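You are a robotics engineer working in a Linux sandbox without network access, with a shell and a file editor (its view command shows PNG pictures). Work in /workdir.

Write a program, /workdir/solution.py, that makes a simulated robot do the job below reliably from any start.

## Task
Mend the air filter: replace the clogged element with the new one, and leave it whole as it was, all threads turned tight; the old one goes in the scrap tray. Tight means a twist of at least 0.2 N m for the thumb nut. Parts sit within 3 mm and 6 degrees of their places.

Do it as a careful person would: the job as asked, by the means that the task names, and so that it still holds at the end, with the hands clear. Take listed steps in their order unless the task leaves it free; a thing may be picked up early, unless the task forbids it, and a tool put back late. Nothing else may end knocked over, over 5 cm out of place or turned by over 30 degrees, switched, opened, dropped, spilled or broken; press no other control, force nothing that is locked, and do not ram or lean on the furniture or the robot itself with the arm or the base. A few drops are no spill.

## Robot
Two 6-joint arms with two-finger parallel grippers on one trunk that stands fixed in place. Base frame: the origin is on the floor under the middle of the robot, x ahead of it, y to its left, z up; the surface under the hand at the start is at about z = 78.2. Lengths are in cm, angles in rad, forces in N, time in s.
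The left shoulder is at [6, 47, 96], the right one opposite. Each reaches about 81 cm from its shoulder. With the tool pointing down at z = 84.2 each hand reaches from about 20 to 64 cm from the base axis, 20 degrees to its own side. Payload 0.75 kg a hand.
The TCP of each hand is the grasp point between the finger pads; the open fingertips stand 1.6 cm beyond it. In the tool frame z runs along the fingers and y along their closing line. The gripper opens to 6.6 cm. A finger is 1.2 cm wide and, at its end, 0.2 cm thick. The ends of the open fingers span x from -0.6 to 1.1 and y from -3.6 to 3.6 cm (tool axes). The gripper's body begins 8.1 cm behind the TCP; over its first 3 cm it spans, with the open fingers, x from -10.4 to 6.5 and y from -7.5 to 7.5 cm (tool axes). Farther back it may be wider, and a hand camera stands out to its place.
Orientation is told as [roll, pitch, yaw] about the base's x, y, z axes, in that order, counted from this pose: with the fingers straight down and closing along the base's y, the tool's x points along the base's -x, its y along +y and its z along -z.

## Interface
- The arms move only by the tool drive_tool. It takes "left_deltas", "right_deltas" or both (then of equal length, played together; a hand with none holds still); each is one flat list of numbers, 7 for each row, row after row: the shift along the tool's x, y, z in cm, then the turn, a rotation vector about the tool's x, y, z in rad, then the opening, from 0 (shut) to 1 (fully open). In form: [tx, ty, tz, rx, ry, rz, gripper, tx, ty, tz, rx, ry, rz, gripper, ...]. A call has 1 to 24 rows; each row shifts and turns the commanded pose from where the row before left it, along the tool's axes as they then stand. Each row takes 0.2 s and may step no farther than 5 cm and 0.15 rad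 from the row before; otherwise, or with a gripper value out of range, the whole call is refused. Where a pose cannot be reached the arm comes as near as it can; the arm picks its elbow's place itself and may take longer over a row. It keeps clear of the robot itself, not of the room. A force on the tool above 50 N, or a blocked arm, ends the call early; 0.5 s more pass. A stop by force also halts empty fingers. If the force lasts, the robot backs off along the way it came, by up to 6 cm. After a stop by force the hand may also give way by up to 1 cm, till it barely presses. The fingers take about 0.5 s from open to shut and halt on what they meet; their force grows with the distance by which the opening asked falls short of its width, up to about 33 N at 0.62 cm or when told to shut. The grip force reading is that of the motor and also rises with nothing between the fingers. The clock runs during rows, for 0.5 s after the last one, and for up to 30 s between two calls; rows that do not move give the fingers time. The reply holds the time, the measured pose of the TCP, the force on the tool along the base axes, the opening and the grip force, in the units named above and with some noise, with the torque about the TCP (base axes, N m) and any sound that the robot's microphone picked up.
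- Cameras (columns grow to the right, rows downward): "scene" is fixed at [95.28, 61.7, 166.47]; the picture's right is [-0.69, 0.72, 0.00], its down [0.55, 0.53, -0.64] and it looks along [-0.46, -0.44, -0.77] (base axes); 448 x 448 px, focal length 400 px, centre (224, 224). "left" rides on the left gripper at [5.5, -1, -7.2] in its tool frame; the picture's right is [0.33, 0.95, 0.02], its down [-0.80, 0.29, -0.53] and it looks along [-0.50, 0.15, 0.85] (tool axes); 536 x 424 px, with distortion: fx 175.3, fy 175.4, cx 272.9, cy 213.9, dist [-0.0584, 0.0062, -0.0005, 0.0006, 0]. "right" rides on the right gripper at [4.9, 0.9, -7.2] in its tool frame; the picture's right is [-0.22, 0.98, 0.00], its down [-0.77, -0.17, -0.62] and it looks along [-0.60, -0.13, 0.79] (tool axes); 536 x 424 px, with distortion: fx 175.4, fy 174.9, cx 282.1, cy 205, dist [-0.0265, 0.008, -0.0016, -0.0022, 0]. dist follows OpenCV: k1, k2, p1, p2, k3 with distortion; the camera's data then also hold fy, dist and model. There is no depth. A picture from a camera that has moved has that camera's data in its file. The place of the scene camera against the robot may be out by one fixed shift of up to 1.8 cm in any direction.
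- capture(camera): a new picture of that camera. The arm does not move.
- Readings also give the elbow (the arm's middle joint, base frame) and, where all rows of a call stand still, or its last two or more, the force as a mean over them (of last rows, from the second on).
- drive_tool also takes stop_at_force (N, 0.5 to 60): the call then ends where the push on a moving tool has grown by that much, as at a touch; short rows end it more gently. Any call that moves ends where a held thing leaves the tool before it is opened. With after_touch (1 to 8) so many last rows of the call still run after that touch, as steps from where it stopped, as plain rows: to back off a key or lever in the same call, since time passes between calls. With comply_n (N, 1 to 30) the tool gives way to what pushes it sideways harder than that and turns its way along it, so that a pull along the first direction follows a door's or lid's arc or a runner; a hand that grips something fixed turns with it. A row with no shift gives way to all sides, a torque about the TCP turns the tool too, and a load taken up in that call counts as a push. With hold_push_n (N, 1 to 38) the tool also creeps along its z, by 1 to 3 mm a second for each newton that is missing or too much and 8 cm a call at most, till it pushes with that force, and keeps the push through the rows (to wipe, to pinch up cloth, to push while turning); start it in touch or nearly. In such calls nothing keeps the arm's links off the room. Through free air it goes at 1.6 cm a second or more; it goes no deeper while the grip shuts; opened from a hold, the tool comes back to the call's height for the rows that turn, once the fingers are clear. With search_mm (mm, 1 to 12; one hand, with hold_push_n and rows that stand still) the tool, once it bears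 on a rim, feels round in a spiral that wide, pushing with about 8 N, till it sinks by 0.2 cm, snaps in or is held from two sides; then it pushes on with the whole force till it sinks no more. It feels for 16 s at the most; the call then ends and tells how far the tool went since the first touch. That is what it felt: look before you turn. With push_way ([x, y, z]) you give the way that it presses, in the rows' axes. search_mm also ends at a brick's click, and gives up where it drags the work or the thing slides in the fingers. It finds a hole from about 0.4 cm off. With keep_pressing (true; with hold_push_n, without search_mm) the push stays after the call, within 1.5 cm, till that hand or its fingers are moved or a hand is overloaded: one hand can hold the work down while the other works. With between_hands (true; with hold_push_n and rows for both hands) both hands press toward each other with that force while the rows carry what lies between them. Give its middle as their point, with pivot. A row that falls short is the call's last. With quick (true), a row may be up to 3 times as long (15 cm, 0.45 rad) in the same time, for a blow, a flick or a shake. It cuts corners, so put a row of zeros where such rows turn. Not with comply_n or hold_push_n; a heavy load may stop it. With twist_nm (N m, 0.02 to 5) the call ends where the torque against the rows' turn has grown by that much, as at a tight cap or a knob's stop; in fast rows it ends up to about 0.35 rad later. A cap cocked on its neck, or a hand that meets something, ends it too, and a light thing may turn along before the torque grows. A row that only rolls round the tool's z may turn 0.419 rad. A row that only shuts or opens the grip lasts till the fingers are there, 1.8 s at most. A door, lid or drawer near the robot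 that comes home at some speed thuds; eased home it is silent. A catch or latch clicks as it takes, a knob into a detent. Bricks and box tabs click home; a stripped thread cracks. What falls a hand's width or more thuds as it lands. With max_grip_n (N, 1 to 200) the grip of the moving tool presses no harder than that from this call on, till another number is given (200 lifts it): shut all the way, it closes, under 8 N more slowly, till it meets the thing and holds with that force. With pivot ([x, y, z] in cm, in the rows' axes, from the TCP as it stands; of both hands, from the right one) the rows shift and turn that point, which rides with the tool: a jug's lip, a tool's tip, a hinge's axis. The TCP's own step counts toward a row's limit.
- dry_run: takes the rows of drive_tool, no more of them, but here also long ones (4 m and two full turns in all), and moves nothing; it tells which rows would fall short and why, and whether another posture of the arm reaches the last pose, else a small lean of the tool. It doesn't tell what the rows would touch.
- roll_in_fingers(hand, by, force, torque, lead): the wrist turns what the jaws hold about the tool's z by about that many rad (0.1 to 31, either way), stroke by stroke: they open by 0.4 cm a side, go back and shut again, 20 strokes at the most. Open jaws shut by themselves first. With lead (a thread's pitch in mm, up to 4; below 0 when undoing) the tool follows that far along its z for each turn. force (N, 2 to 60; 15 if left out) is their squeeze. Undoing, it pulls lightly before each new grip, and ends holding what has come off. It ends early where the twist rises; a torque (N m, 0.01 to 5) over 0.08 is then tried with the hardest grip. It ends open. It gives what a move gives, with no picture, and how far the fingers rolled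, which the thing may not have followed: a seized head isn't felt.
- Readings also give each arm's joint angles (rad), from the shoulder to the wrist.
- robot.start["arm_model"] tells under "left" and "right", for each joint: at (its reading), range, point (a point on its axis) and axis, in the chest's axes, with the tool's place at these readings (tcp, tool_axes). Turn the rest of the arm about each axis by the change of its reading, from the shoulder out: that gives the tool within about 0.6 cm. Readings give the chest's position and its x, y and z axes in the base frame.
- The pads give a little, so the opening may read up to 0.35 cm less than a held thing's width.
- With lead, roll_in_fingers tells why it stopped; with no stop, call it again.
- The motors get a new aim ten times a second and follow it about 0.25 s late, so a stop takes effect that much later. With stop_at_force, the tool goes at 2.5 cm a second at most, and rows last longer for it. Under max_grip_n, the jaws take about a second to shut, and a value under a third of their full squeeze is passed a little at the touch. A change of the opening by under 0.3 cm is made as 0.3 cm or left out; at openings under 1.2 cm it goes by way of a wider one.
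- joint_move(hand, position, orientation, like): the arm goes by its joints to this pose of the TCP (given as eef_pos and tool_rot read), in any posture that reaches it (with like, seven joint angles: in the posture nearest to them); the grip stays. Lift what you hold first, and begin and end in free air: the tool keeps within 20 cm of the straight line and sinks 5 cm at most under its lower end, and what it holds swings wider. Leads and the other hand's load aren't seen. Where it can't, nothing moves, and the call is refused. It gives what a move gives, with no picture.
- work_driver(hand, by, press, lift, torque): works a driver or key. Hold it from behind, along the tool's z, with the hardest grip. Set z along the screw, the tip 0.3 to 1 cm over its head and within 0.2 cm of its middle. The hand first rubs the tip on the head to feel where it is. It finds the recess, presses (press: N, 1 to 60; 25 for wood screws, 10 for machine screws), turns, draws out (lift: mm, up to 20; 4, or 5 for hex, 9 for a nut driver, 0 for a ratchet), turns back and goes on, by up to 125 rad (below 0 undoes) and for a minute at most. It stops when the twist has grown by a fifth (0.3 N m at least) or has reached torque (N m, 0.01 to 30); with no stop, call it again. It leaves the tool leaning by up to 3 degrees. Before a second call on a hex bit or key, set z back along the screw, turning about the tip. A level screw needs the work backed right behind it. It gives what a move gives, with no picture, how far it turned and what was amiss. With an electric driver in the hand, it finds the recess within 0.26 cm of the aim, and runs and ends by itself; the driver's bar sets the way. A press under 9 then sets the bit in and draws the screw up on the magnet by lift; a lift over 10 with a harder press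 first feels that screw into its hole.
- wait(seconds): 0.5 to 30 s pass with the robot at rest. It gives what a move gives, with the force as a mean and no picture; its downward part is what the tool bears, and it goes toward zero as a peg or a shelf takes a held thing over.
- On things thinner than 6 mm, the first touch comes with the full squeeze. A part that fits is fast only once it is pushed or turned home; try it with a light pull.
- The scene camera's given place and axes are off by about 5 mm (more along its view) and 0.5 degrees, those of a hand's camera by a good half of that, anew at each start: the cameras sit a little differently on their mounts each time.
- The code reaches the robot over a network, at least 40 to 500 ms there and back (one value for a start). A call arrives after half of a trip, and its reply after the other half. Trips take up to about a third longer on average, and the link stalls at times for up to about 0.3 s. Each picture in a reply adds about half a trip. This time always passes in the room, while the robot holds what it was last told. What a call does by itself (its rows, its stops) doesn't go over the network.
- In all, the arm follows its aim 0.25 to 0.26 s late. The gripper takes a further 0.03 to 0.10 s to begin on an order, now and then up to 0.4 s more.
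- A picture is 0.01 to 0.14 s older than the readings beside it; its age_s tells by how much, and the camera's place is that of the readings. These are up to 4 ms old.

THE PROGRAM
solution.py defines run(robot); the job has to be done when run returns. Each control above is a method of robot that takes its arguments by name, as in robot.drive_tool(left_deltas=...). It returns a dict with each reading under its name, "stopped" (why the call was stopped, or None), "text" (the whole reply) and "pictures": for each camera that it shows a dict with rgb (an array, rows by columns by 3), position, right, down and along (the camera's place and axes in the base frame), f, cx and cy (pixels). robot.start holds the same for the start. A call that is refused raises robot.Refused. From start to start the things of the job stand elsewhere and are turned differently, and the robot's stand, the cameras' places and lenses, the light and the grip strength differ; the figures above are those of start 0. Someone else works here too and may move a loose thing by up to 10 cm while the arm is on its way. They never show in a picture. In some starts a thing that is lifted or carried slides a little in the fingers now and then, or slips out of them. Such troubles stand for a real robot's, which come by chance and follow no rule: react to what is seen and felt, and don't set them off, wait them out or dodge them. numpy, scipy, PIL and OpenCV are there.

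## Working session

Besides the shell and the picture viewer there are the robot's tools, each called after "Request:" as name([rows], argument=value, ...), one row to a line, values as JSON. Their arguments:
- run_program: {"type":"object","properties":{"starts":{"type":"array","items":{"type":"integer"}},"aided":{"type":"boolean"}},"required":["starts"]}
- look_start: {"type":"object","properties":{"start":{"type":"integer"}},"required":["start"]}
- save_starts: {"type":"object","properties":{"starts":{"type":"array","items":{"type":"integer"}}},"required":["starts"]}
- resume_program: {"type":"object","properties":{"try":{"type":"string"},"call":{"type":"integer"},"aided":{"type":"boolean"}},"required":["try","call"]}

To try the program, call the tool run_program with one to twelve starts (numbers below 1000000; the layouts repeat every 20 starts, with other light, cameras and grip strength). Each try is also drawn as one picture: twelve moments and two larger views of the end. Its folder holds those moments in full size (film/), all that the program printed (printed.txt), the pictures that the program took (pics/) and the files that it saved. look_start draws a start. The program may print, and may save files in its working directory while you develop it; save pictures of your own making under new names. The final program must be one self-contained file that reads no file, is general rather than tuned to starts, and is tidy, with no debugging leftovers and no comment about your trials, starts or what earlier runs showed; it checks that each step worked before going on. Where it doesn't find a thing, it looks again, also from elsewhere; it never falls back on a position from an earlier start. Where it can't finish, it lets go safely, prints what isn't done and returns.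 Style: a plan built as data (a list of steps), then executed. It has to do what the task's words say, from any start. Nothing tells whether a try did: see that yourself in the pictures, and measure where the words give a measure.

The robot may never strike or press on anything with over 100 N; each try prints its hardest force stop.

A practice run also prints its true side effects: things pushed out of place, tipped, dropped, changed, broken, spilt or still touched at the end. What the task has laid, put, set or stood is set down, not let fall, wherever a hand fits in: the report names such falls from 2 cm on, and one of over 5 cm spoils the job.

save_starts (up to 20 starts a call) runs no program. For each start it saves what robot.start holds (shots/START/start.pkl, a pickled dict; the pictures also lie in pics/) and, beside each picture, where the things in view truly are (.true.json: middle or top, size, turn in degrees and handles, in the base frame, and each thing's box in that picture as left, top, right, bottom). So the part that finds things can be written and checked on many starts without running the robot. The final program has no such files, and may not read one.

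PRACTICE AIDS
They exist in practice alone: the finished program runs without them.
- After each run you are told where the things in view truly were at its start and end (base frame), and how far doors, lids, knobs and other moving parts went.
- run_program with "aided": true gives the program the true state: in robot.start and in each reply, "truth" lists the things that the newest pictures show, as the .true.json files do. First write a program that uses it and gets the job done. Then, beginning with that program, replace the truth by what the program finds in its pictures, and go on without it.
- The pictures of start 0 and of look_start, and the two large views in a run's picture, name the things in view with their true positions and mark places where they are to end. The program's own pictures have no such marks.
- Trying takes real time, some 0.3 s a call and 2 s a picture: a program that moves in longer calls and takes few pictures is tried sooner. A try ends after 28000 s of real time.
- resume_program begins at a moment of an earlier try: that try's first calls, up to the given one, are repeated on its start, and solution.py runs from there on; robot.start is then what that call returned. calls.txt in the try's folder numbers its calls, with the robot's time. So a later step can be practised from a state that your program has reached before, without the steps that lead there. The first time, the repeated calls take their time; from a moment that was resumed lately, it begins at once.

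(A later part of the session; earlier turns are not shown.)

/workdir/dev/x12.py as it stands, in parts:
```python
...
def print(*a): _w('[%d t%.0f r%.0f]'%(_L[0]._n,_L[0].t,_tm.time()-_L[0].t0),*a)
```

```bash
cd /workdir && for r in 056_start270 056_start265 056_start271 055_start237 055_start262; do echo $r; tail -175 runs/$r/calls.txt | awk '{d=$2-p;p=$2; if($4=="capture") printf "C%s\n",$1; else printf "%s%.1f ",($4=="joint_move"?"J":""),d}' | awk '{if(NF<=2) printf " %s",$0; else printf "\n%s",$0}'; echo; done
```

```text
056_start270
 766.2 C559
1.4 1.2 3.7 1.2 1.1 C565 3.8 C567
1.9 1.2 2.5 2.6 1.6 1.5 1.6 1.5 1.6 1.5 1.6 1.5 1.6 1.5 1.6 1.5 1.6 1.6 1.5 1.2 1.1 C589 3.9 C591
2.1 1.1 2.5 2.6 1.6 1.5 1.6 1.5 1.6 1.5 1.6 1.5 1.6 1.5 1.6 1.5 1.5 1.6 1.5 1.2 1.2 C613 3.9 C615
2.5 1.2 2.5 2.6 1.5 1.6 1.5 1.6 1.6 1.5 1.6 1.5 1.6 1.5 1.6 1.5 1.5 1.6 1.6 1.1 1.1 C637 3.8 C639
2.0 1.1 1.2 2.9 2.6 1.5 1.6 1.5 2.0 1.1 1.2 C651 2.1 C653
2.1 1.1 1.2 1.2 1.1 1.2 1.1 1.2 1.1 1.1 1.2 1.2 1.1 1.2 1.1 C669 2.2 C671 2.5 C673
2.2 1.1 1.1 1.2 1.1 1.2 1.1 1.2 1.2 1.1 1.2 1.1 1.2 1.1 1.2 1.1 1.2 1.1 1.2 1.2 1.1 C695 2.4 C697 2.5 C699
2.1 1.2 1.1 1.1 1.2 1.1 1.2 1.2 1.2 1.1 1.2 1.1 1.2 1.2 1.1 1.2 1.1 1.2 1.1 1.2 C720 2.3 C722 2.5 C724
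2.3 J2.0 1.2 C728
J2.9 0.9 C731 J2.4 
056_start265
 836.3 C589 3.9 C591
1.4 1.2 1.2 3.4 2.5 1.6 1.7 1.6 1.6 1.5 1.6 1.6 1.5 1.6 1.7 1.8 1.6 1.6 1.5 1.6 1.2 1.2 C614 3.9 C616
2.0 1.2 2.6 2.6 1.5 1.6 1.6 1.5 1.6 1.6 1.6 1.5 1.6 1.6 1.6 1.6 1.6 1.6 1.5 1.2 1.2 C638 3.9 C640
2.0 1.2 2.5 2.7 1.5 1.6 1.6 1.6 1.6 1.5 1.7 1.6 1.6 1.6 1.7 1.6 1.6 1.6 1.6 1.2 1.2 C662 3.9 C664
2.2 1.1 1.2 1.7 1.3 2.6 2.5 1.8 1.2 1.2 C675 2.1 C677 2.5 C679
2.1 1.2 1.2 1.6 1.2 1.3 1.1 1.2 1.2 1.2 1.2 1.1 1.2 1.2 1.2 1.2 1.1 1.4 C698 2.3 C700 2.5 C702
2.2 1.2 1.2 1.2 1.2 1.1 1.2 1.2 1.2 1.3 1.1 1.2 1.2 1.1 1.2 1.2 1.1 1.2 1.2 1.2 1.2 1.2 C725 2.4 C727 2.5 C729
1.9 1.2 1.2 1.2 1.2 1.6 1.2 1.3 1.2 1.1 1.2 1.2 1.2 1.2 1.2 1.2 1.2 1.2 1.2 1.3 C750 2.3 C752 2.5 C754
2.4 J2.1 1.2 C758
J3.0 1.2 C761 J2.4 
056_start271
 872.5 C604
1.5 1.5 1.2 1.2 1.2 3.0 2.6 1.6 1.6 1.6 1.6 1.6 1.6 1.6 1.6 1.6 1.6 1.6 1.6 1.6 1.6 1.6 1.2 1.6 C629 4.0 C631
2.0 1.2 2.6 2.6 1.7 1.6 1.6 1.6 1.6 1.6 1.6 1.6 1.6 1.7 1.6 1.6 1.6 1.6 1.6 1.3 2.0 C653 4.0 C655
2.6 1.2 2.6 2.6 1.6 1.6 1.6 1.6 1.6 1.6 1.6 1.6 1.6 1.7 1.5 1.6 1.7 1.6 1.6 1.1 2.1 C677 3.9 C679
2.1 1.2 1.2 1.2 1.1 1.2 1.2 2.6 2.6 1.6 1.6 1.7 1.5 1.6 1.7 1.6 1.6 1.7 1.5 1.6 1.7 1.5 1.7 1.5 1.3 1.2 C706 4.0 C708
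2.6 1.2 3.0 2.6 1.7 1.2 1.7 C716 2.1 C718 2.6 C720
2.7 1.3 1.3 1.2 1.2 1.2 1.2 1.2 1.2 1.2 1.2 1.2 1.2 1.2 1.2 1.2 C737 2.3 C739 2.6 C741
2.3 1.2 1.2 1.2 1.2 1.2 1.1 1.2 1.3 1.2 1.2 1.2 1.2 1.2 1.2 1.2 1.2 1.2 1.2 1.2 1.2 1.3 1.2 C765 2.4 C767 2.6 C769
2.2 J2.2 1.4 C773
J2.9 1.0 C776 J2.8 
055_start237

1013.0 1.4 1.4 1.4 3.9 1.5 1.4 C612 4.2 C614
1.8 1.4 1.4 2.0 1.3 4.0 1.4 1.4 C623 4.2 C625
2.3 1.4 3.5 2.8 1.9 1.8 1.8 1.7 1.7 1.8 1.9 1.8 1.8 1.8 1.8 1.7 1.8 1.7 1.8 1.5 1.3 C647 4.2 C649
2.2 1.4 1.3 1.4 1.9 1.3 3.6 2.8 1.8 1.8 1.7 1.8 1.8 1.7 1.8 1.8 1.8 1.8 1.8 1.7 1.9 1.7 1.8 1.5 1.4 C675 4.3 C677
2.8 1.4 3.6 2.8 1.8 1.8 1.8 1.7 1.8 1.8 1.8 1.8 1.7 1.8 1.7 1.8 1.8 1.8 1.8 1.4 1.3 C699 4.3 C701
2.3 1.3 1.4 1.4 1.4 1.4 1.9 1.3 3.6 2.8 1.7 1.8 1.8 1.8 1.7 1.9 1.8 1.7 1.8 1.8 1.7 1.4 1.4 C725 3.6 C727
2.3 1.3 1.4 1.5 1.3 1.4 1.4 1.3 1.4 1.4 1.3 1.4 1.4 1.5 1.4 1.3 1.4 C745 2.6 C747 2.8 C749
2.5 1.8 1.4 2.9 1.3 1.4 1.4 1.5 1.3 1.4 1.4 1.4 1.4 1.3 1.4 1.4 1.3 C767 2.6 C769 2.8 C771
2.6 J2.3 1.4 C775
J3.2 1.2 C778 J3.0 
055_start262

883.5 1.1 1.1 1.1 1.5 1.1 3.7 1.1 1.0 C671 3.8 C673
1.4 1.5 1.1 3.7 1.0 1.1 C680 3.7 C682
1.5 1.1 1.0 1.1 1.1 3.7 1.2 1.1 C691 3.8 C693
1.3 1.1 1.1 3.6 1.2 1.1 C700 3.8 C702
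1.4 1.0 1.1 1.1 1.0 1.6 1.1 2.9 2.5 1.5 1.5 1.5 1.4 1.5 1.5 1.5 1.4 1.5 1.5 1.5 1.4 1.5 1.5 1.5 1.0 1.1 C729 3.7 C731
2.4 1.1 3.3 2.4 1.5 1.5 1.5 1.5 1.5 1.5 1.5 1.5 1.4 1.5 1.5 1.5 1.5 1.5 1.5 1.1 1.0 C753 3.9 C755
2.0 1.1 1.0 1.1 1.1 1.1 1.1 1.6 1.0 2.5 2.5 1.5 1.6 1.4 1.5 1.5 1.5 1.4 1.5 1.5 1.5 1.4 1.6 1.4 1.7 1.0 1.1 C783 3.6 C785
1.9 1.1 1.1 1.0 1.1 1.1 1.1 1.1 1.5 1.1 1.4 1.1 1.1 1.0 1.1 1.1 1.1 1.0 1.1 1.1 1.1 1.0 1.1 1.3 1.1 C811 2.1 C813 2.4 C815
2.0 1.1 1.0 1.1 1.1 1.0 1.1 1.3 J2.1 0.9 C826
J2.8 0.8 C829
J1.1 0.9 C832
J2.7 0.9 C835 J2.3 
```

```bash
cd /workdir && ls runs/056_start270/pics | grep png | sort -n | tail -6; cat > solution.py <<'E'
import numpy as np
H = 'left'
def run(robot):
    def go(rows, tag, **kw):
        r = robot.drive_tool(**{H + '_deltas': np.ravel(rows).tolist()}, **kw)
        print(tag, 'spin %.3f' % r[H + '_joint angles'][6], 'F', r[H + '_ft_force'], 'M', r[H + '_moment'], 'z %.2f' % r[H + '_eef_pos'][2], 'w', r[H + '_gripper_width'], r[H + '_gripper_force'], r['stopped'])
        return r
    go([[0, 0, 0, 0, 0, 0.2, 0.8]] * 5 + [[0] * 6 + [0.8]], 'open')
    for k in range(3):
        go([[0, 0, 0, 0, 0, -0.04, 0.8], [0] * 6 + [0.8]], 'idle')
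    go([[0] * 7], 'shut', max_grip_n=200)
    go([[0, 0, 0.5, 0, 0, 0, 0]] * 3 + [[0] * 7], 'press')
    for k in range(16):
        go([[0, 0, 0, 0, 0, -0.025, 0], [0] * 7], 'undo')
E
```

```text
752_left.png
773_left.png
775_left.png
777_left.png
782_left.png
785_left.png
```

Request:
resume_program(try="056_start270", call=724)

```text
start 270: the program ran to its end; ended at 1027 s after 22 calls; force stops 0; side effects: af nut is still touched; picture: runs/057_start270/film.png
truly, at the start (base frame, cm): air filter base middle [36.5, 8.0, 83.7], turned -148.0 degrees; new element middle [39.7, 28.5, 81.1], turned -100.0 degrees; element retainer middle [36.5, 8.0, 87.2], turned -148.0 degrees; filter bowl middle [36.5, 8.0, 85.0], turned -148.0 degrees; thumb nut middle [36.5, 8.0, 89.3], turned 56.0 degrees; clogged element middle [36.5, 8.0, 83.9], turned -148.0 degrees; scrap top [42.6, -16.0, 78.1], turned -54.0 degrees; scrap tray middle [42.6, -16.0, 79.2], turned -54.0 degrees; spares board middle [38.1, 27.8, 78.2], turned -58.0 degrees; used cotton swab middle [60.9, 22.9, 78.0], turned -82.0 degrees
truly, at the end (base frame, cm): air filter base middle [36.5, 7.9, 83.7], turned -147.0 degrees; new element middle [36.5, 7.9, 83.9], turned -73.0 degrees; element retainer middle [36.4, 7.9, 87.2], turned -18.0 degrees; filter bowl middle [36.4, 7.9, 85.0], turned 0.0 degrees; thumb nut middle [36.5, 7.9, 89.1], turned -25.0 degrees; clogged element middle [43.1, -15.8, 80.6], turned -25.0 degrees; scrap top [42.6, -16.0, 78.1], turned -54.0 degrees; spares board middle [38.1, 27.8, 78.2], turned -58.0 degrees; scrap tray middle [42.6, -16.0, 79.2], turned -54.0 degrees; used cotton swab middle [60.9, 22.9, 78.0], turned -82.0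 degrees; air hose middle [64.4, 13.2, 78.6]; sponge middle [76.4, 13.5, 79.4]; paper towel middle [74.9, -7.8, 77.9], its own corners [[70.6, 3.5, 78.3], [67.3, -17.0, 78.4], [79.2, -19.0, 78.3], [82.4, 1.4, 78.8]], 100% lying open; airbrush needle stop middle [60.5, -26.4, 78.3], turned to 0.0 degrees (shut 0.0, open 360.0)
truly, parts that move: airbrush needle stop turns from 0 (shut) to 360 (open) degrees: 0 at the start, 0 to 0 on the way, 0 at the end
open spin 1.676 F [4.7, -6.4, -0.3] M [0.07, 0.03, 0.06] z 90.03 w 5.22 0.1 None
idle spin 1.709 F [3.6, -3.5, -2.1] M [-0.05, -0.03, -0.06] z 90.03 w 5.22 0.1 None
idle spin 1.744 F [1.0, -1.1, -1.0] M [-0.01, 0.0, -0.07] z 90.05 w 5.22 0.1 None
idle spin 1.784 F [4.4, -2.6, -0.3] M [0.1, 0.01, -0.06] z 90.05 w 5.22 0.0 None
shut spin 1.784 F [2.2, -1.4, -0.3] M [0.01, 0.0, -0.04] z 90.06 w 2.65 33.0 None
press spin 1.785 F [-0.3, 2.1, 12.5] M [0.27, 0.39, -0.06] z 90.02 w 2.65 33.1 None
undo spin 1.794 F [0.5, 1.8, 11.7] M [0.3, 0.27, -0.5] z 90.01 w 2.65 32.9 None
undo spin 1.819 F [0.5, 2.6, 8.7] M [0.26, 0.17, -0.56] z 90.01 w 2.65 33.9 None
undo spin 1.843 F [0.8, 2.0, 7.8] M [0.28, 0.23, -0.52] z 90.00 w 2.65 32.8 None
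undo spin 1.871 F [-0.5, 2.4, 6.5] M [0.22, 0.18, -0.51] z 89.98 w 2.65 33.2 None
undo spin 1.901 F [0.0, 0.7, 7.6] M [0.24, 0.09, -0.52] z 89.98 w 2.67 33.0 None
undo spin 1.918 F [-0.7, 1.4, 7.7] M [0.25, 0.12, -0.5] z 89.97 w 2.67 33.6 None
undo spin 1.944 F [-0.1, 2.5, 7.7] M [0.21, 0.13, -0.47] z 89.96 w 2.67 33.1 None
undo spin 1.972 F [0.6, 0.5, 7.0] M [0.23, 0.12, -0.45] z 89.95 w 2.7 33.0 None
undo spin 2.002 F [-0.4, 1.7, 6.4] M [0.19, 0.1, -0.43] z 89.94 w 2.7 33.5 None
undo spin 2.021 F [0.2, 1.7, 7.5] M [0.23, 0.15, -0.42] z 89.94 w 2.7 33.2 None
undo spin 2.051 F [-0.5, 1.1, 7.3] M [0.23, 0.12, -0.39] z 89.93 w 2.7 33.3 None
undo spin 2.072 F [-0.9, 1.2, 5.1] M [0.17, 0.02, -0.36] z 89.93 w 2.7 33.0 None
undo spin 2.107 F [-1.0, 1.2, 3.7] M [0.12, 0.21, -0.33] z 89.94 w 2.7 32.7 None
undo spin 2.122 F [0.4, 1.2, 5.5] M [0.18, 0.06, -0.32] z 89.94 w 2.7 33.4 None
undo spin 2.152 F [0.8, 0.3, 6.5] M [0.14, 0.06, -0.32] z 89.94 w 2.7 32.7 None
undo spin 2.173 F [-4.1, 5.1, 3.0] M [-0.01, -0.11, -0.28] z 89.94 w 2.67 33.8 None
```

```bash
cd /workdir && cp solution.py dev/undo_probe.py && cp dev/final_v6.py solution.py && cmp solution.py runs/056_start270/solution.py && echo restored
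```

```text
restored
```

Request:
run_program(starts=[274,275,276,278,279,283,284,286])

```text
start 274: the program ran to its end; ended at 902 s after 735 calls; force stops 0; side effects: none; picture: runs/058_start274/film.png
truly, at the start (base frame, cm): air filter base middle [37.3, 7.9, 83.8], turned -67.0 degrees; new element middle [39.6, 28.9, 81.3], turned 161.0 degrees; element retainer middle [37.3, 7.9, 87.3], turned -67.0 degrees; filter bowl middle [37.3, 7.9, 85.1], turned -67.0 degrees; thumb nut middle [37.3, 7.9, 89.5], turned -73.0 degrees; clogged element middle [37.3, 7.9, 84.1], turned -67.0 degrees; scrap top [46.0, -18.6, 78.3], turned -71.0 degrees; spares board middle [39.3, 32.0, 78.3], turned -89.0 degrees; scrap tray middle [46.0, -18.6, 79.4], turned -71.0 degrees; used cotton swab middle [63.9, 25.9, 78.0], turned -84.0 degrees; air hose middle [65.6, 16.2, 78.7]
truly, at the end (base frame, cm): air filter base middle [37.3, 7.9, 83.8], turned -67.0 degrees; new element middle [37.4, 7.9, 84.1], turned -138.0 degrees; element retainer middle [37.4, 7.9, 87.3], turned -122.0 degrees; filter bowl middle [37.4, 7.8, 85.1], turned -157.0 degrees; thumb nut middle [37.3, 7.9, 89.3], turned 151.0 degrees; clogged element middle [46.4, -18.7, 80.7], turned 165.0 degrees; scrap top [46.0, -18.6, 78.3], turned -71.0 degrees; spares board middle [39.3, 32.0, 78.3], turned -89.0 degrees; air filter leaflet middle [45.5, 61.9, 90.2], turned -92.0 degrees; scrap tray middle [46.0, -18.6, 79.4], turned -71.0 degrees
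truly, parts that move: airbrush needle stop turns from 0 (shut) to 360 (open) degrees: 0 at the start, 0 to 0 on the way, 0 at the end; airbrush air button slides from 0 (shut) to 2 (open) mm: -0 at the start, -0 to -0 on the way, -0 at the end; airbrush paint lever turns from 0 (shut) to 22 (open) degrees: -0 at the start, -0 to -0 on the way, -0 at the end
find the filter, the new element and the tray
unscrew the thumb nut
lay the thumb nut aside
lay the bowl aside
lay the retainer aside
put the clogged element in the scrap tray
fit the new element
fit the retainer
fit the bowl
put the thumb nut on
tighten the thumb nut
  twisted with 0.38 N m
leave the filter in its place
take the hands clear
The filter is mended.

start 275: the program ran to its end; ended at 1243 s after 770 calls; force stops 0; side effects: none; picture: runs/058_start275/film.png
truly, at the start (base frame, cm): air filter base middle [40.7, 8.1, 83.5], turned -113.0 degrees; new element middle [52.8, 21.3, 80.8], turned -116.0 degrees; element retainer middle [40.7, 8.1, 87.1], turned -113.0 degrees; filter bowl middle [40.7, 8.1, 84.8], turned -113.0 degrees; thumb nut middle [40.7, 8.1, 89.1], turned -113.0 degrees; clogged element middle [40.7, 8.1, 83.8], turned -113.0 degrees; scrap top [41.0, -15.6, 77.9], turned -114.0 degrees; scrap tray middle [41.0, -15.6, 78.9], turned -114.0 degrees; spares board middle [49.9, 23.3, 77.9], turned -125.0 degrees; air hose middle [68.6, 7.4, 78.3]
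truly, at the end (base frame, cm): air filter base middle [40.4, 8.2, 83.5], turned -114.0 degrees; new element middle [40.5, 8.2, 83.8], turned 12.0 degrees; element retainer middle [40.5, 8.1, 87.1], turned 13.0 degrees; filter bowl middle [40.5, 8.1, 84.8], turned -105.0 degrees; thumb nut middle [40.4, 8.2, 89.1], turned -155.0 degrees; clogged element middle [41.0, -15.6, 80.3], turned -170.0 degrees; scrap top [41.0, -15.6, 77.9], turned -114.0 degrees; air filter leaflet middle [54.3, 53.8, 90.7], turned -90.0 degrees; scrap tray middle [41.0, -15.6, 78.9], turned -114.0 degrees; spares board middle [49.9, 23.3, 77.9], turned -125.0 degrees
truly, parts that move: airbrush needle stop turns from 0 (shut) to 360 (open) degrees: 0 at the start, 0 to 0 on the way, 0 at the end
find the filter, the new element and the tray
unscrew the thumb nut
lay the thumb nut aside
lay the bowl aside
lay the retainer aside
put the clogged element in the scrap tray
fit the new element
fit the retainer
fit the bowl
put the thumb nut on
tighten the thumb nut
  twisted with 0.43 N m
leave the filter in its place
take the hands clear
The filter is mended.

start 276: the program ran to its end; ended at 871 s after 664 calls; force stops 0; side effects: none; picture: runs/058_start276/film.png
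truly, at the start (base frame, cm): air filter base middle [40.5, 8.6, 85.1], turned -120.0 degrees; new element middle [41.3, 25.9, 82.4], turned -136.0 degrees; element retainer middle [40.5, 8.6, 88.8], turned -120.0 degrees; filter bowl middle [40.5, 8.6, 86.5], turned -120.0 degrees; thumb nut middle [40.5, 8.6, 91.0], turned 53.0 degrees; clogged element middle [40.5, 8.6, 85.4], turned -120.0 degrees; scrap top [30.6, -12.0, 79.2], turned -90.0 degrees; scrap tray middle [30.6, -12.0, 80.2], turned -90.0 degrees; spares board middle [36.8, 24.7, 79.3], turned -122.0 degrees; airbrush needle stop middle [54.9, -23.3, 79.4], turned to 0.0 degrees (shut 0.0, open 360.0); airbrush middle [54.3, -29.8, 79.7], turned -84.0 degrees; used cotton swab middle [58.8, 25.8, 79.0], turned -86.0 degrees
truly, at the end (base frame, cm): air filter base middle [40.6, 8.6, 85.1], turned -122.0 degrees; new element middle [40.6, 8.5, 85.4], turned -124.0 degrees; element retainer middle [40.6, 8.5, 88.8], turned 97.0 degrees; filter bowl middle [40.6, 8.5, 86.5], turned -20.0 degrees; thumb nut middle [40.6, 8.6, 90.9], turned -89.0 degrees; clogged element middle [30.4, -11.7, 81.8], turned -89.0 degrees; scrap top [30.6, -12.0, 79.2], turned -90.0 degrees; air filter leaflet middle [37.6, 60.5, 92.5], turned -92.0 degrees; spares board middle [36.8, 24.7, 79.3], turned -122.0 degrees; scrap tray middle [30.6, -12.0, 80.2], turned -90.0 degrees; mixing cup middle [55.8, 46.5, 80.9], turned -49.0 degrees; airbrush middle [54.3, -29.8, 79.7], turned -84.0 degrees; airbrush needle stop middle [54.9, -23.3, 79.4], turned to 0.0 degrees (shut 0.0, open 360.0)
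truly, parts that move: airbrush needle stop turns from 0 (shut) to 360 (open) degrees: 0 at the start, 0 to 0 on the way, 0 at the end; airbrush paint lever turns from 0 (shut) to 22 (open) degrees: -0 at the start, -0 to -0 on the way, -0 at the end; airbrush air button slides from 0 (shut) to 2 (open) mm: -0 at the start, -0 to -0 on the way, -0 at the end
find the filter, the new element and the tray
unscrew the thumb nut
lay the thumb nut aside
lay the bowl aside
lay the retainer aside
put the clogged element in the scrap tray
fit the new element
fit the retainer
fit the bowl
put the thumb nut on
tighten the thumb nut
  twisted with 0.40 N m
leave the filter in its place
take the hands clear
The filter is mended.

start 278: the program ran to its end; ended at 1080 s after 721 calls; force stops 0; side effects: none; picture: runs/058_start278/film.png
truly, at the start (base frame, cm): air filter base middle [42.1, 4.2, 84.7], turned -53.0 degrees; new element middle [45.7, 17.9, 82.1], turned -149.0 degrees; element retainer middle [42.1, 4.2, 88.2], turned -53.0 degrees; filter bowl middle [42.1, 4.2, 86.0], turned -53.0 degrees; thumb nut middle [42.1, 4.2, 90.1], turned -53.0 degrees; clogged element middle [42.1, 4.2, 84.9], turned -53.0 degrees; scrap top [37.5, -25.2, 79.2], turned -116.0 degrees; scrap tray middle [37.5, -25.2, 80.3], turned -116.0 degrees; spares board middle [45.5, 19.8, 79.2], turned -89.0 degrees; airbrush needle stop middle [59.6, -32.6, 79.3], turned to 0.0 degrees (shut 0.0, open 360.0); air filter leaflet middle [39.3, 52.4, 92.9], turned -83.0 degrees
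truly, at the end (base frame, cm): air filter base middle [41.1, 5.1, 84.7], turned -52.0 degrees; new element middle [41.2, 5.1, 84.9], turned 72.0 degrees; element retainer middle [41.2, 5.1, 88.2], turned -48.0 degrees; filter bowl middle [41.2, 5.1, 86.0], turned 9.0 degrees; thumb nut middle [41.1, 5.1, 90.1], turned -171.0 degrees; clogged element middle [37.4, -24.4, 81.6], turned 123.0 degrees; scrap top [37.5, -25.2, 79.2], turned -116.0 degrees; air filter leaflet middle [39.3, 52.4, 92.9], turned -83.0 degrees; scrap tray middle [37.5, -25.2, 80.3], turned -116.0 degrees; spares board middle [45.5, 19.8, 79.2], turned -89.0 degrees
truly, parts that move: airbrush needle stop turns from 0 (shut) to 360 (open) degrees: 0 at the start, 0 to 0 on the way, 0 at the end
find the filter, the new element and the tray
unscrew the thumb nut
lay the thumb nut aside
lay the bowl aside
lay the retainer aside
put the clogged element in the scrap tray
fit the new element
fit the retainer
fit the bowl
put the thumb nut on
tighten the thumb nut
  twisted with 0.39 N m
leave the filter in its place
take the hands clear
The filter is mended.

start 279: the program ran to its end; ended at 1067 s after 796 calls; force stops 0; side effects: none; picture: runs/058_start279/film.png
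truly, at the start (base frame, cm): air filter base middle [37.9, -3.3, 85.0], turned -73.0 degrees; new element middle [41.8, 22.0, 82.3], turned -162.0 degrees; element retainer middle [37.9, -3.3, 88.5], turned -73.0 degrees; filter bowl middle [37.9, -3.3, 86.3], turned -73.0 degrees; thumb nut middle [37.9, -3.3, 90.6], turned -70.0 degrees; clogged element middle [37.9, -3.3, 85.2], turned -73.0 degrees; scrap top [38.8, -19.0, 79.3], turned -83.0 degrees; scrap tray middle [38.8, -19.0, 80.5], turned -83.0 degrees; spares board middle [37.6, 25.6, 79.4], turned -67.0 degrees; airbrush needle stop middle [57.0, -29.6, 79.5], turned to 0.0 degrees (shut 0.0, open 360.0); airbrush middle [56.0, -36.1, 79.8], turned -87.0 degrees; nozzle cap middle [70.0, -34.8, 92.9], turned -94.0 degrees
truly, at the end (base frame, cm): air filter base middle [37.8, -3.3, 85.0], turned -73.0 degrees; new element middle [37.7, -3.3, 85.2], turned 38.0 degrees; element retainer middle [37.8, -3.2, 88.5], turned -30.0 degrees; filter bowl middle [37.9, -3.2, 86.3], turned -51.0 degrees; thumb nut middle [37.8, -3.3, 90.5], turned 5.0 degrees; clogged element middle [38.6, -19.5, 81.8], turned 69.0 degrees; scrap top [38.8, -19.0, 79.3], turned -83.0 degrees; air filter leaflet middle [43.5, 57.7, 92.7], turned -85.0 degrees; spares board middle [37.5, 25.6, 79.4], turned -67.0 degrees; scrap tray middle [38.8, -19.0, 80.5], turned -83.0 degrees; airbrush middle [56.0, -36.1, 79.8], turned -87.0 degrees; airbrush needle stop middle [57.0, -29.6, 79.5], turned to 0.0 degrees (shut 0.0, open 360.0)
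truly, parts that move: airbrush needle stop turns from 0 (shut) to 360 (open) degrees: 0 at the start, 0 to 0 on the way, 0 at the end; airbrush air button slides from 0 (shut) to 2 (open) mm: -0 at the start, -0 to -0 on the way, -0 at the end
find the filter, the new element and the tray
unscrew the thumb nut
lay the thumb nut aside
lay the bowl aside
lay the retainer aside
put the clogged element in the scrap tray
fit the new element
fit the retainer
  the retainer is not where it was
fit the bowl
put the thumb nut on
tighten the thumb nut
  twisted with 0.43 N m
leave the filter in its place
take the hands clear
The filter is mended.

start 283: the program ran to its end; ended at 1005 s after 820 calls; force stops 0; side effects: none; picture: runs/058_start283/film.png
truly, at the start (base frame, cm): air filter base middle [37.9, 10.4, 84.7], turned -27.0 degrees; new element middle [39.0, 32.8, 82.0], turned 95.0 degrees; element retainer middle [37.9, 10.4, 88.2], turned -27.0 degrees; filter bowl middle [37.9, 10.4, 86.0], turned -27.0 degrees; thumb nut middle [37.9, 10.4, 90.2], turned -27.0 degrees; clogged element middle [37.9, 10.4, 84.9], turned -27.0 degrees; scrap top [41.9, -10.1, 79.1], turned -99.0 degrees; scrap tray middle [41.9, -10.1, 80.2], turned -99.0 degrees; spares board middle [35.5, 31.7, 79.1], turned -75.0 degrees
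truly, at the end (base frame, cm): air filter base middle [37.7, 10.8, 84.7], turned -37.0 degrees; new element middle [37.7, 10.8, 84.9], turned 36.0 degrees; element retainer middle [37.7, 10.7, 88.2], turned 9.0 degrees; filter bowl middle [37.7, 10.8, 86.0], turned -60.0 degrees; thumb nut middle [37.7, 10.8, 90.2], turned -41.0 degrees; clogged element middle [42.4, -9.2, 81.5], turned -76.0 degrees; scrap top [41.9, -10.1, 79.1], turned -99.0 degrees; spares board middle [35.5, 31.7, 79.1], turned -75.0 degrees; air filter leaflet middle [42.1, 65.3, 91.8], turned -78.0 degrees; scrap tray middle [41.9, -10.1, 80.2], turned -99.0 degrees
truly, parts that move: airbrush needle stop turns from 0 (shut) to 360 (open) degrees: 0 at the start, 0 to 0 on the way, 0 at the end; airbrush air button slides from 0 (shut) to 2 (open) mm: -0 at the start, -0 to -0 on the way, -0 at the end; paint mixer shaft turns from 0 (shut) to 360 (open) degrees: 0 at the start, 0 to 0 on the way, 0 at the end
find the filter, the new element and the tray
unscrew the thumb nut
lay the thumb nut aside
lay the bowl aside
lay the retainer aside
put the clogged element in the scrap tray
fit the new element
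fit the retainer
  the retainer is not where it was
fit the bowl
put the thumb nut on
tighten the thumb nut
  twisted with 0.34 N m
leave the filter in its place
take the hands clear
The filter is mended.

start 284: the program ran to its end; ended at 1155 s after 830 calls; force stops 0; side effects: none; picture: runs/058_start284/film.png
truly, at the start (base frame, cm): air filter base middle [43.6, 1.6, 84.3], turned -127.0 degrees; new element middle [37.8, 23.5, 81.5], turned -38.0 degrees; element retainer middle [43.6, 1.6, 87.8], turned -127.0 degrees; filter bowl middle [43.6, 1.6, 85.6], turned -127.0 degrees; thumb nut middle [43.6, 1.6, 89.8], turned -127.0 degrees; clogged element middle [43.6, 1.6, 84.5], turned -127.0 degrees; scrap top [52.0, -17.4, 78.6], turned -101.0 degrees; scrap tray middle [52.0, -17.4, 79.7], turned -101.0 degrees; spares board middle [42.5, 24.0, 78.6], turned -43.0 degrees; airbrush needle stop middle [66.7, -27.9, 78.8], turned to 0.0 degrees (shut 0.0, open 360.0)
truly, at the end (base frame, cm): air filter base middle [41.6, 3.9, 84.3], turned -128.0 degrees; new element middle [41.6, 3.8, 84.5], turned -90.0 degrees; element retainer middle [41.6, 3.9, 87.8], turned -136.0 degrees; filter bowl middle [41.6, 3.8, 85.6], turned -79.0 degrees; thumb nut middle [41.6, 3.9, 89.8], turned 94.0 degrees; clogged element middle [52.2, -15.6, 81.1], turned -139.0 degrees; scrap top [52.0, -17.4, 78.6], turned -101.0 degrees; air filter leaflet middle [42.8, 56.3, 92.1], turned -81.0 degrees; spares board middle [42.5, 24.0, 78.6], turned -43.0 degrees
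truly, parts that move: airbrush needle stop turns from 0 (shut) to 360 (open) degrees: 0 at the start, 0 to 0 on the way, 0 at the end; airbrush air button slides from 0 (shut) to 2 (open) mm: -0 at the start, -0 to -0 on the way, -0 at the end
find the filter, the new element and the tray
unscrew the thumb nut
lay the thumb nut aside
lay the bowl aside
lay the retainer aside
put the clogged element in the scrap tray
fit the new element
fit the retainer
fit the bowl
put the thumb nut on
tighten the thumb nut
  twisted with 0.32 N m
leave the filter in its place
take the hands clear
The filter is mended.

start 286: the program ran to its end; ended at 974 s after 789 calls; force stops 0; side effects: none; picture: runs/058_start286/film.png
truly, at the start (base frame, cm): air filter base middle [46.5, 6.6, 84.5], turned -63.0 degrees; new element middle [48.4, 24.0, 81.8], turned -82.0 degrees; element retainer middle [46.5, 6.6, 88.1], turned -63.0 degrees; filter bowl middle [46.5, 6.6, 85.8], turned -63.0 degrees; thumb nut middle [46.5, 6.6, 90.2], turned -63.0 degrees; clogged element middle [46.5, 6.6, 84.8], turned -63.0 degrees; scrap top [49.2, -16.4, 78.7], turned -77.0 degrees; spares board middle [48.4, 22.9, 78.8], turned -86.0 degrees; scrap tray middle [49.2, -16.4, 79.7], turned -77.0 degrees; air filter leaflet middle [41.3, 58.1, 92.4], turned -79.0 degrees; used cotton swab middle [67.9, 28.1, 78.5], turned -77.0 degrees; air hose middle [72.0, 19.2, 79.1]
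truly, at the end (base frame, cm): air filter base middle [46.3, 6.6, 84.5], turned -63.0 degrees; new element middle [46.4, 6.5, 84.8], turned 130.0 degrees; element retainer middle [46.4, 6.6, 88.1], turned -132.0 degrees; filter bowl middle [46.4, 6.5, 85.8], turned 141.0 degrees; thumb nut middle [46.3, 6.6, 90.2], turned 74.0 degrees; clogged element middle [49.7, -17.1, 81.2], turned -35.0 degrees; scrap top [49.2, -16.4, 78.7], turned -77.0 degrees; air filter leaflet middle [41.3, 58.1, 92.4], turned -79.0 degrees; spares board middle [48.4, 22.9, 78.8], turned -86.0 degrees; scrap tray middle [49.2, -16.4, 79.7], turned -77.0 degrees
truly, parts that move: airbrush needle stop turns from 0 (shut) to 360 (open) degrees: 0 at the start, 0 to 0 on the way, 0 at the end; airbrush air button slides from 0 (shut) to 2 (open) mm: -0 at the start, -0 to -0 on the way, -0 at the end
find the filter, the new element and the tray
unscrew the thumb nut
lay the thumb nut aside
lay the bowl aside
lay the retainer aside
put the clogged element in the scrap tray
fit the new element
fit the retainer
fit the bowl
put the thumb nut on
tighten the thumb nut
  twisted with 0.38 N m
leave the filter in its place
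take the hands clear
The filter is mended.
```

```bash
cd /workdir && cmp solution.py runs/058_start286/solution.py && echo "solution.py is the tested build" && python3 -m py_compile solution.py && grep -nE "truth|open\(|pickle|note\(|#DEV" solution.py; for r in runs/055_* runs/056_* runs/058_*; do grep -E "^  " $r/printed.txt | grep -v twisted | sed "s|^|${r#runs/}|"; done; cat runs/05[568]_*/printed.txt | grep twisted | sort | sed -n '1p;$p'
```

```text
solution.py is the tested build
055_start262  the left arm stopped: it does not get to the height
055_start264  the filter tips rather than slides
055_start264  the left arm stopped: out of reach
055_start264  the filter tips rather than slides
055_start264  the filter tips rather than slides
055_start266  the bowl is not where it was
055_start272  the fingers missed the thumb nut
055_start277  the filter tips rather than slides
055_start277  the filter tips rather than slides
056_start263  the retainer slipped out of the fingers
058_start279  the retainer is not where it was
058_start283  the retainer is not where it was
  twisted with 0.26 N m
  twisted with 0.47 N m
```

View /workdir/runs/058_start283/film.png

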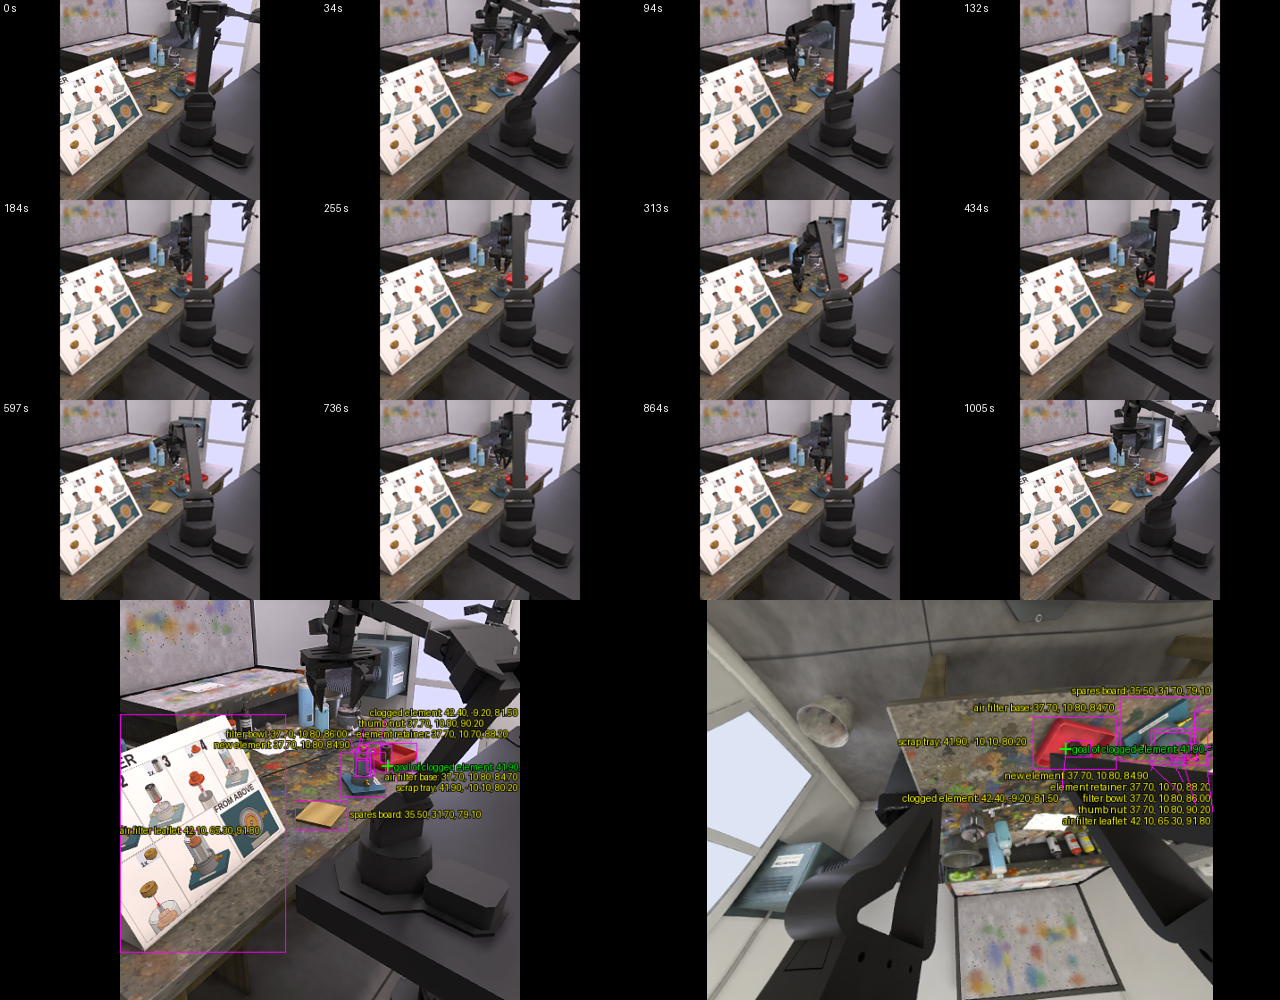

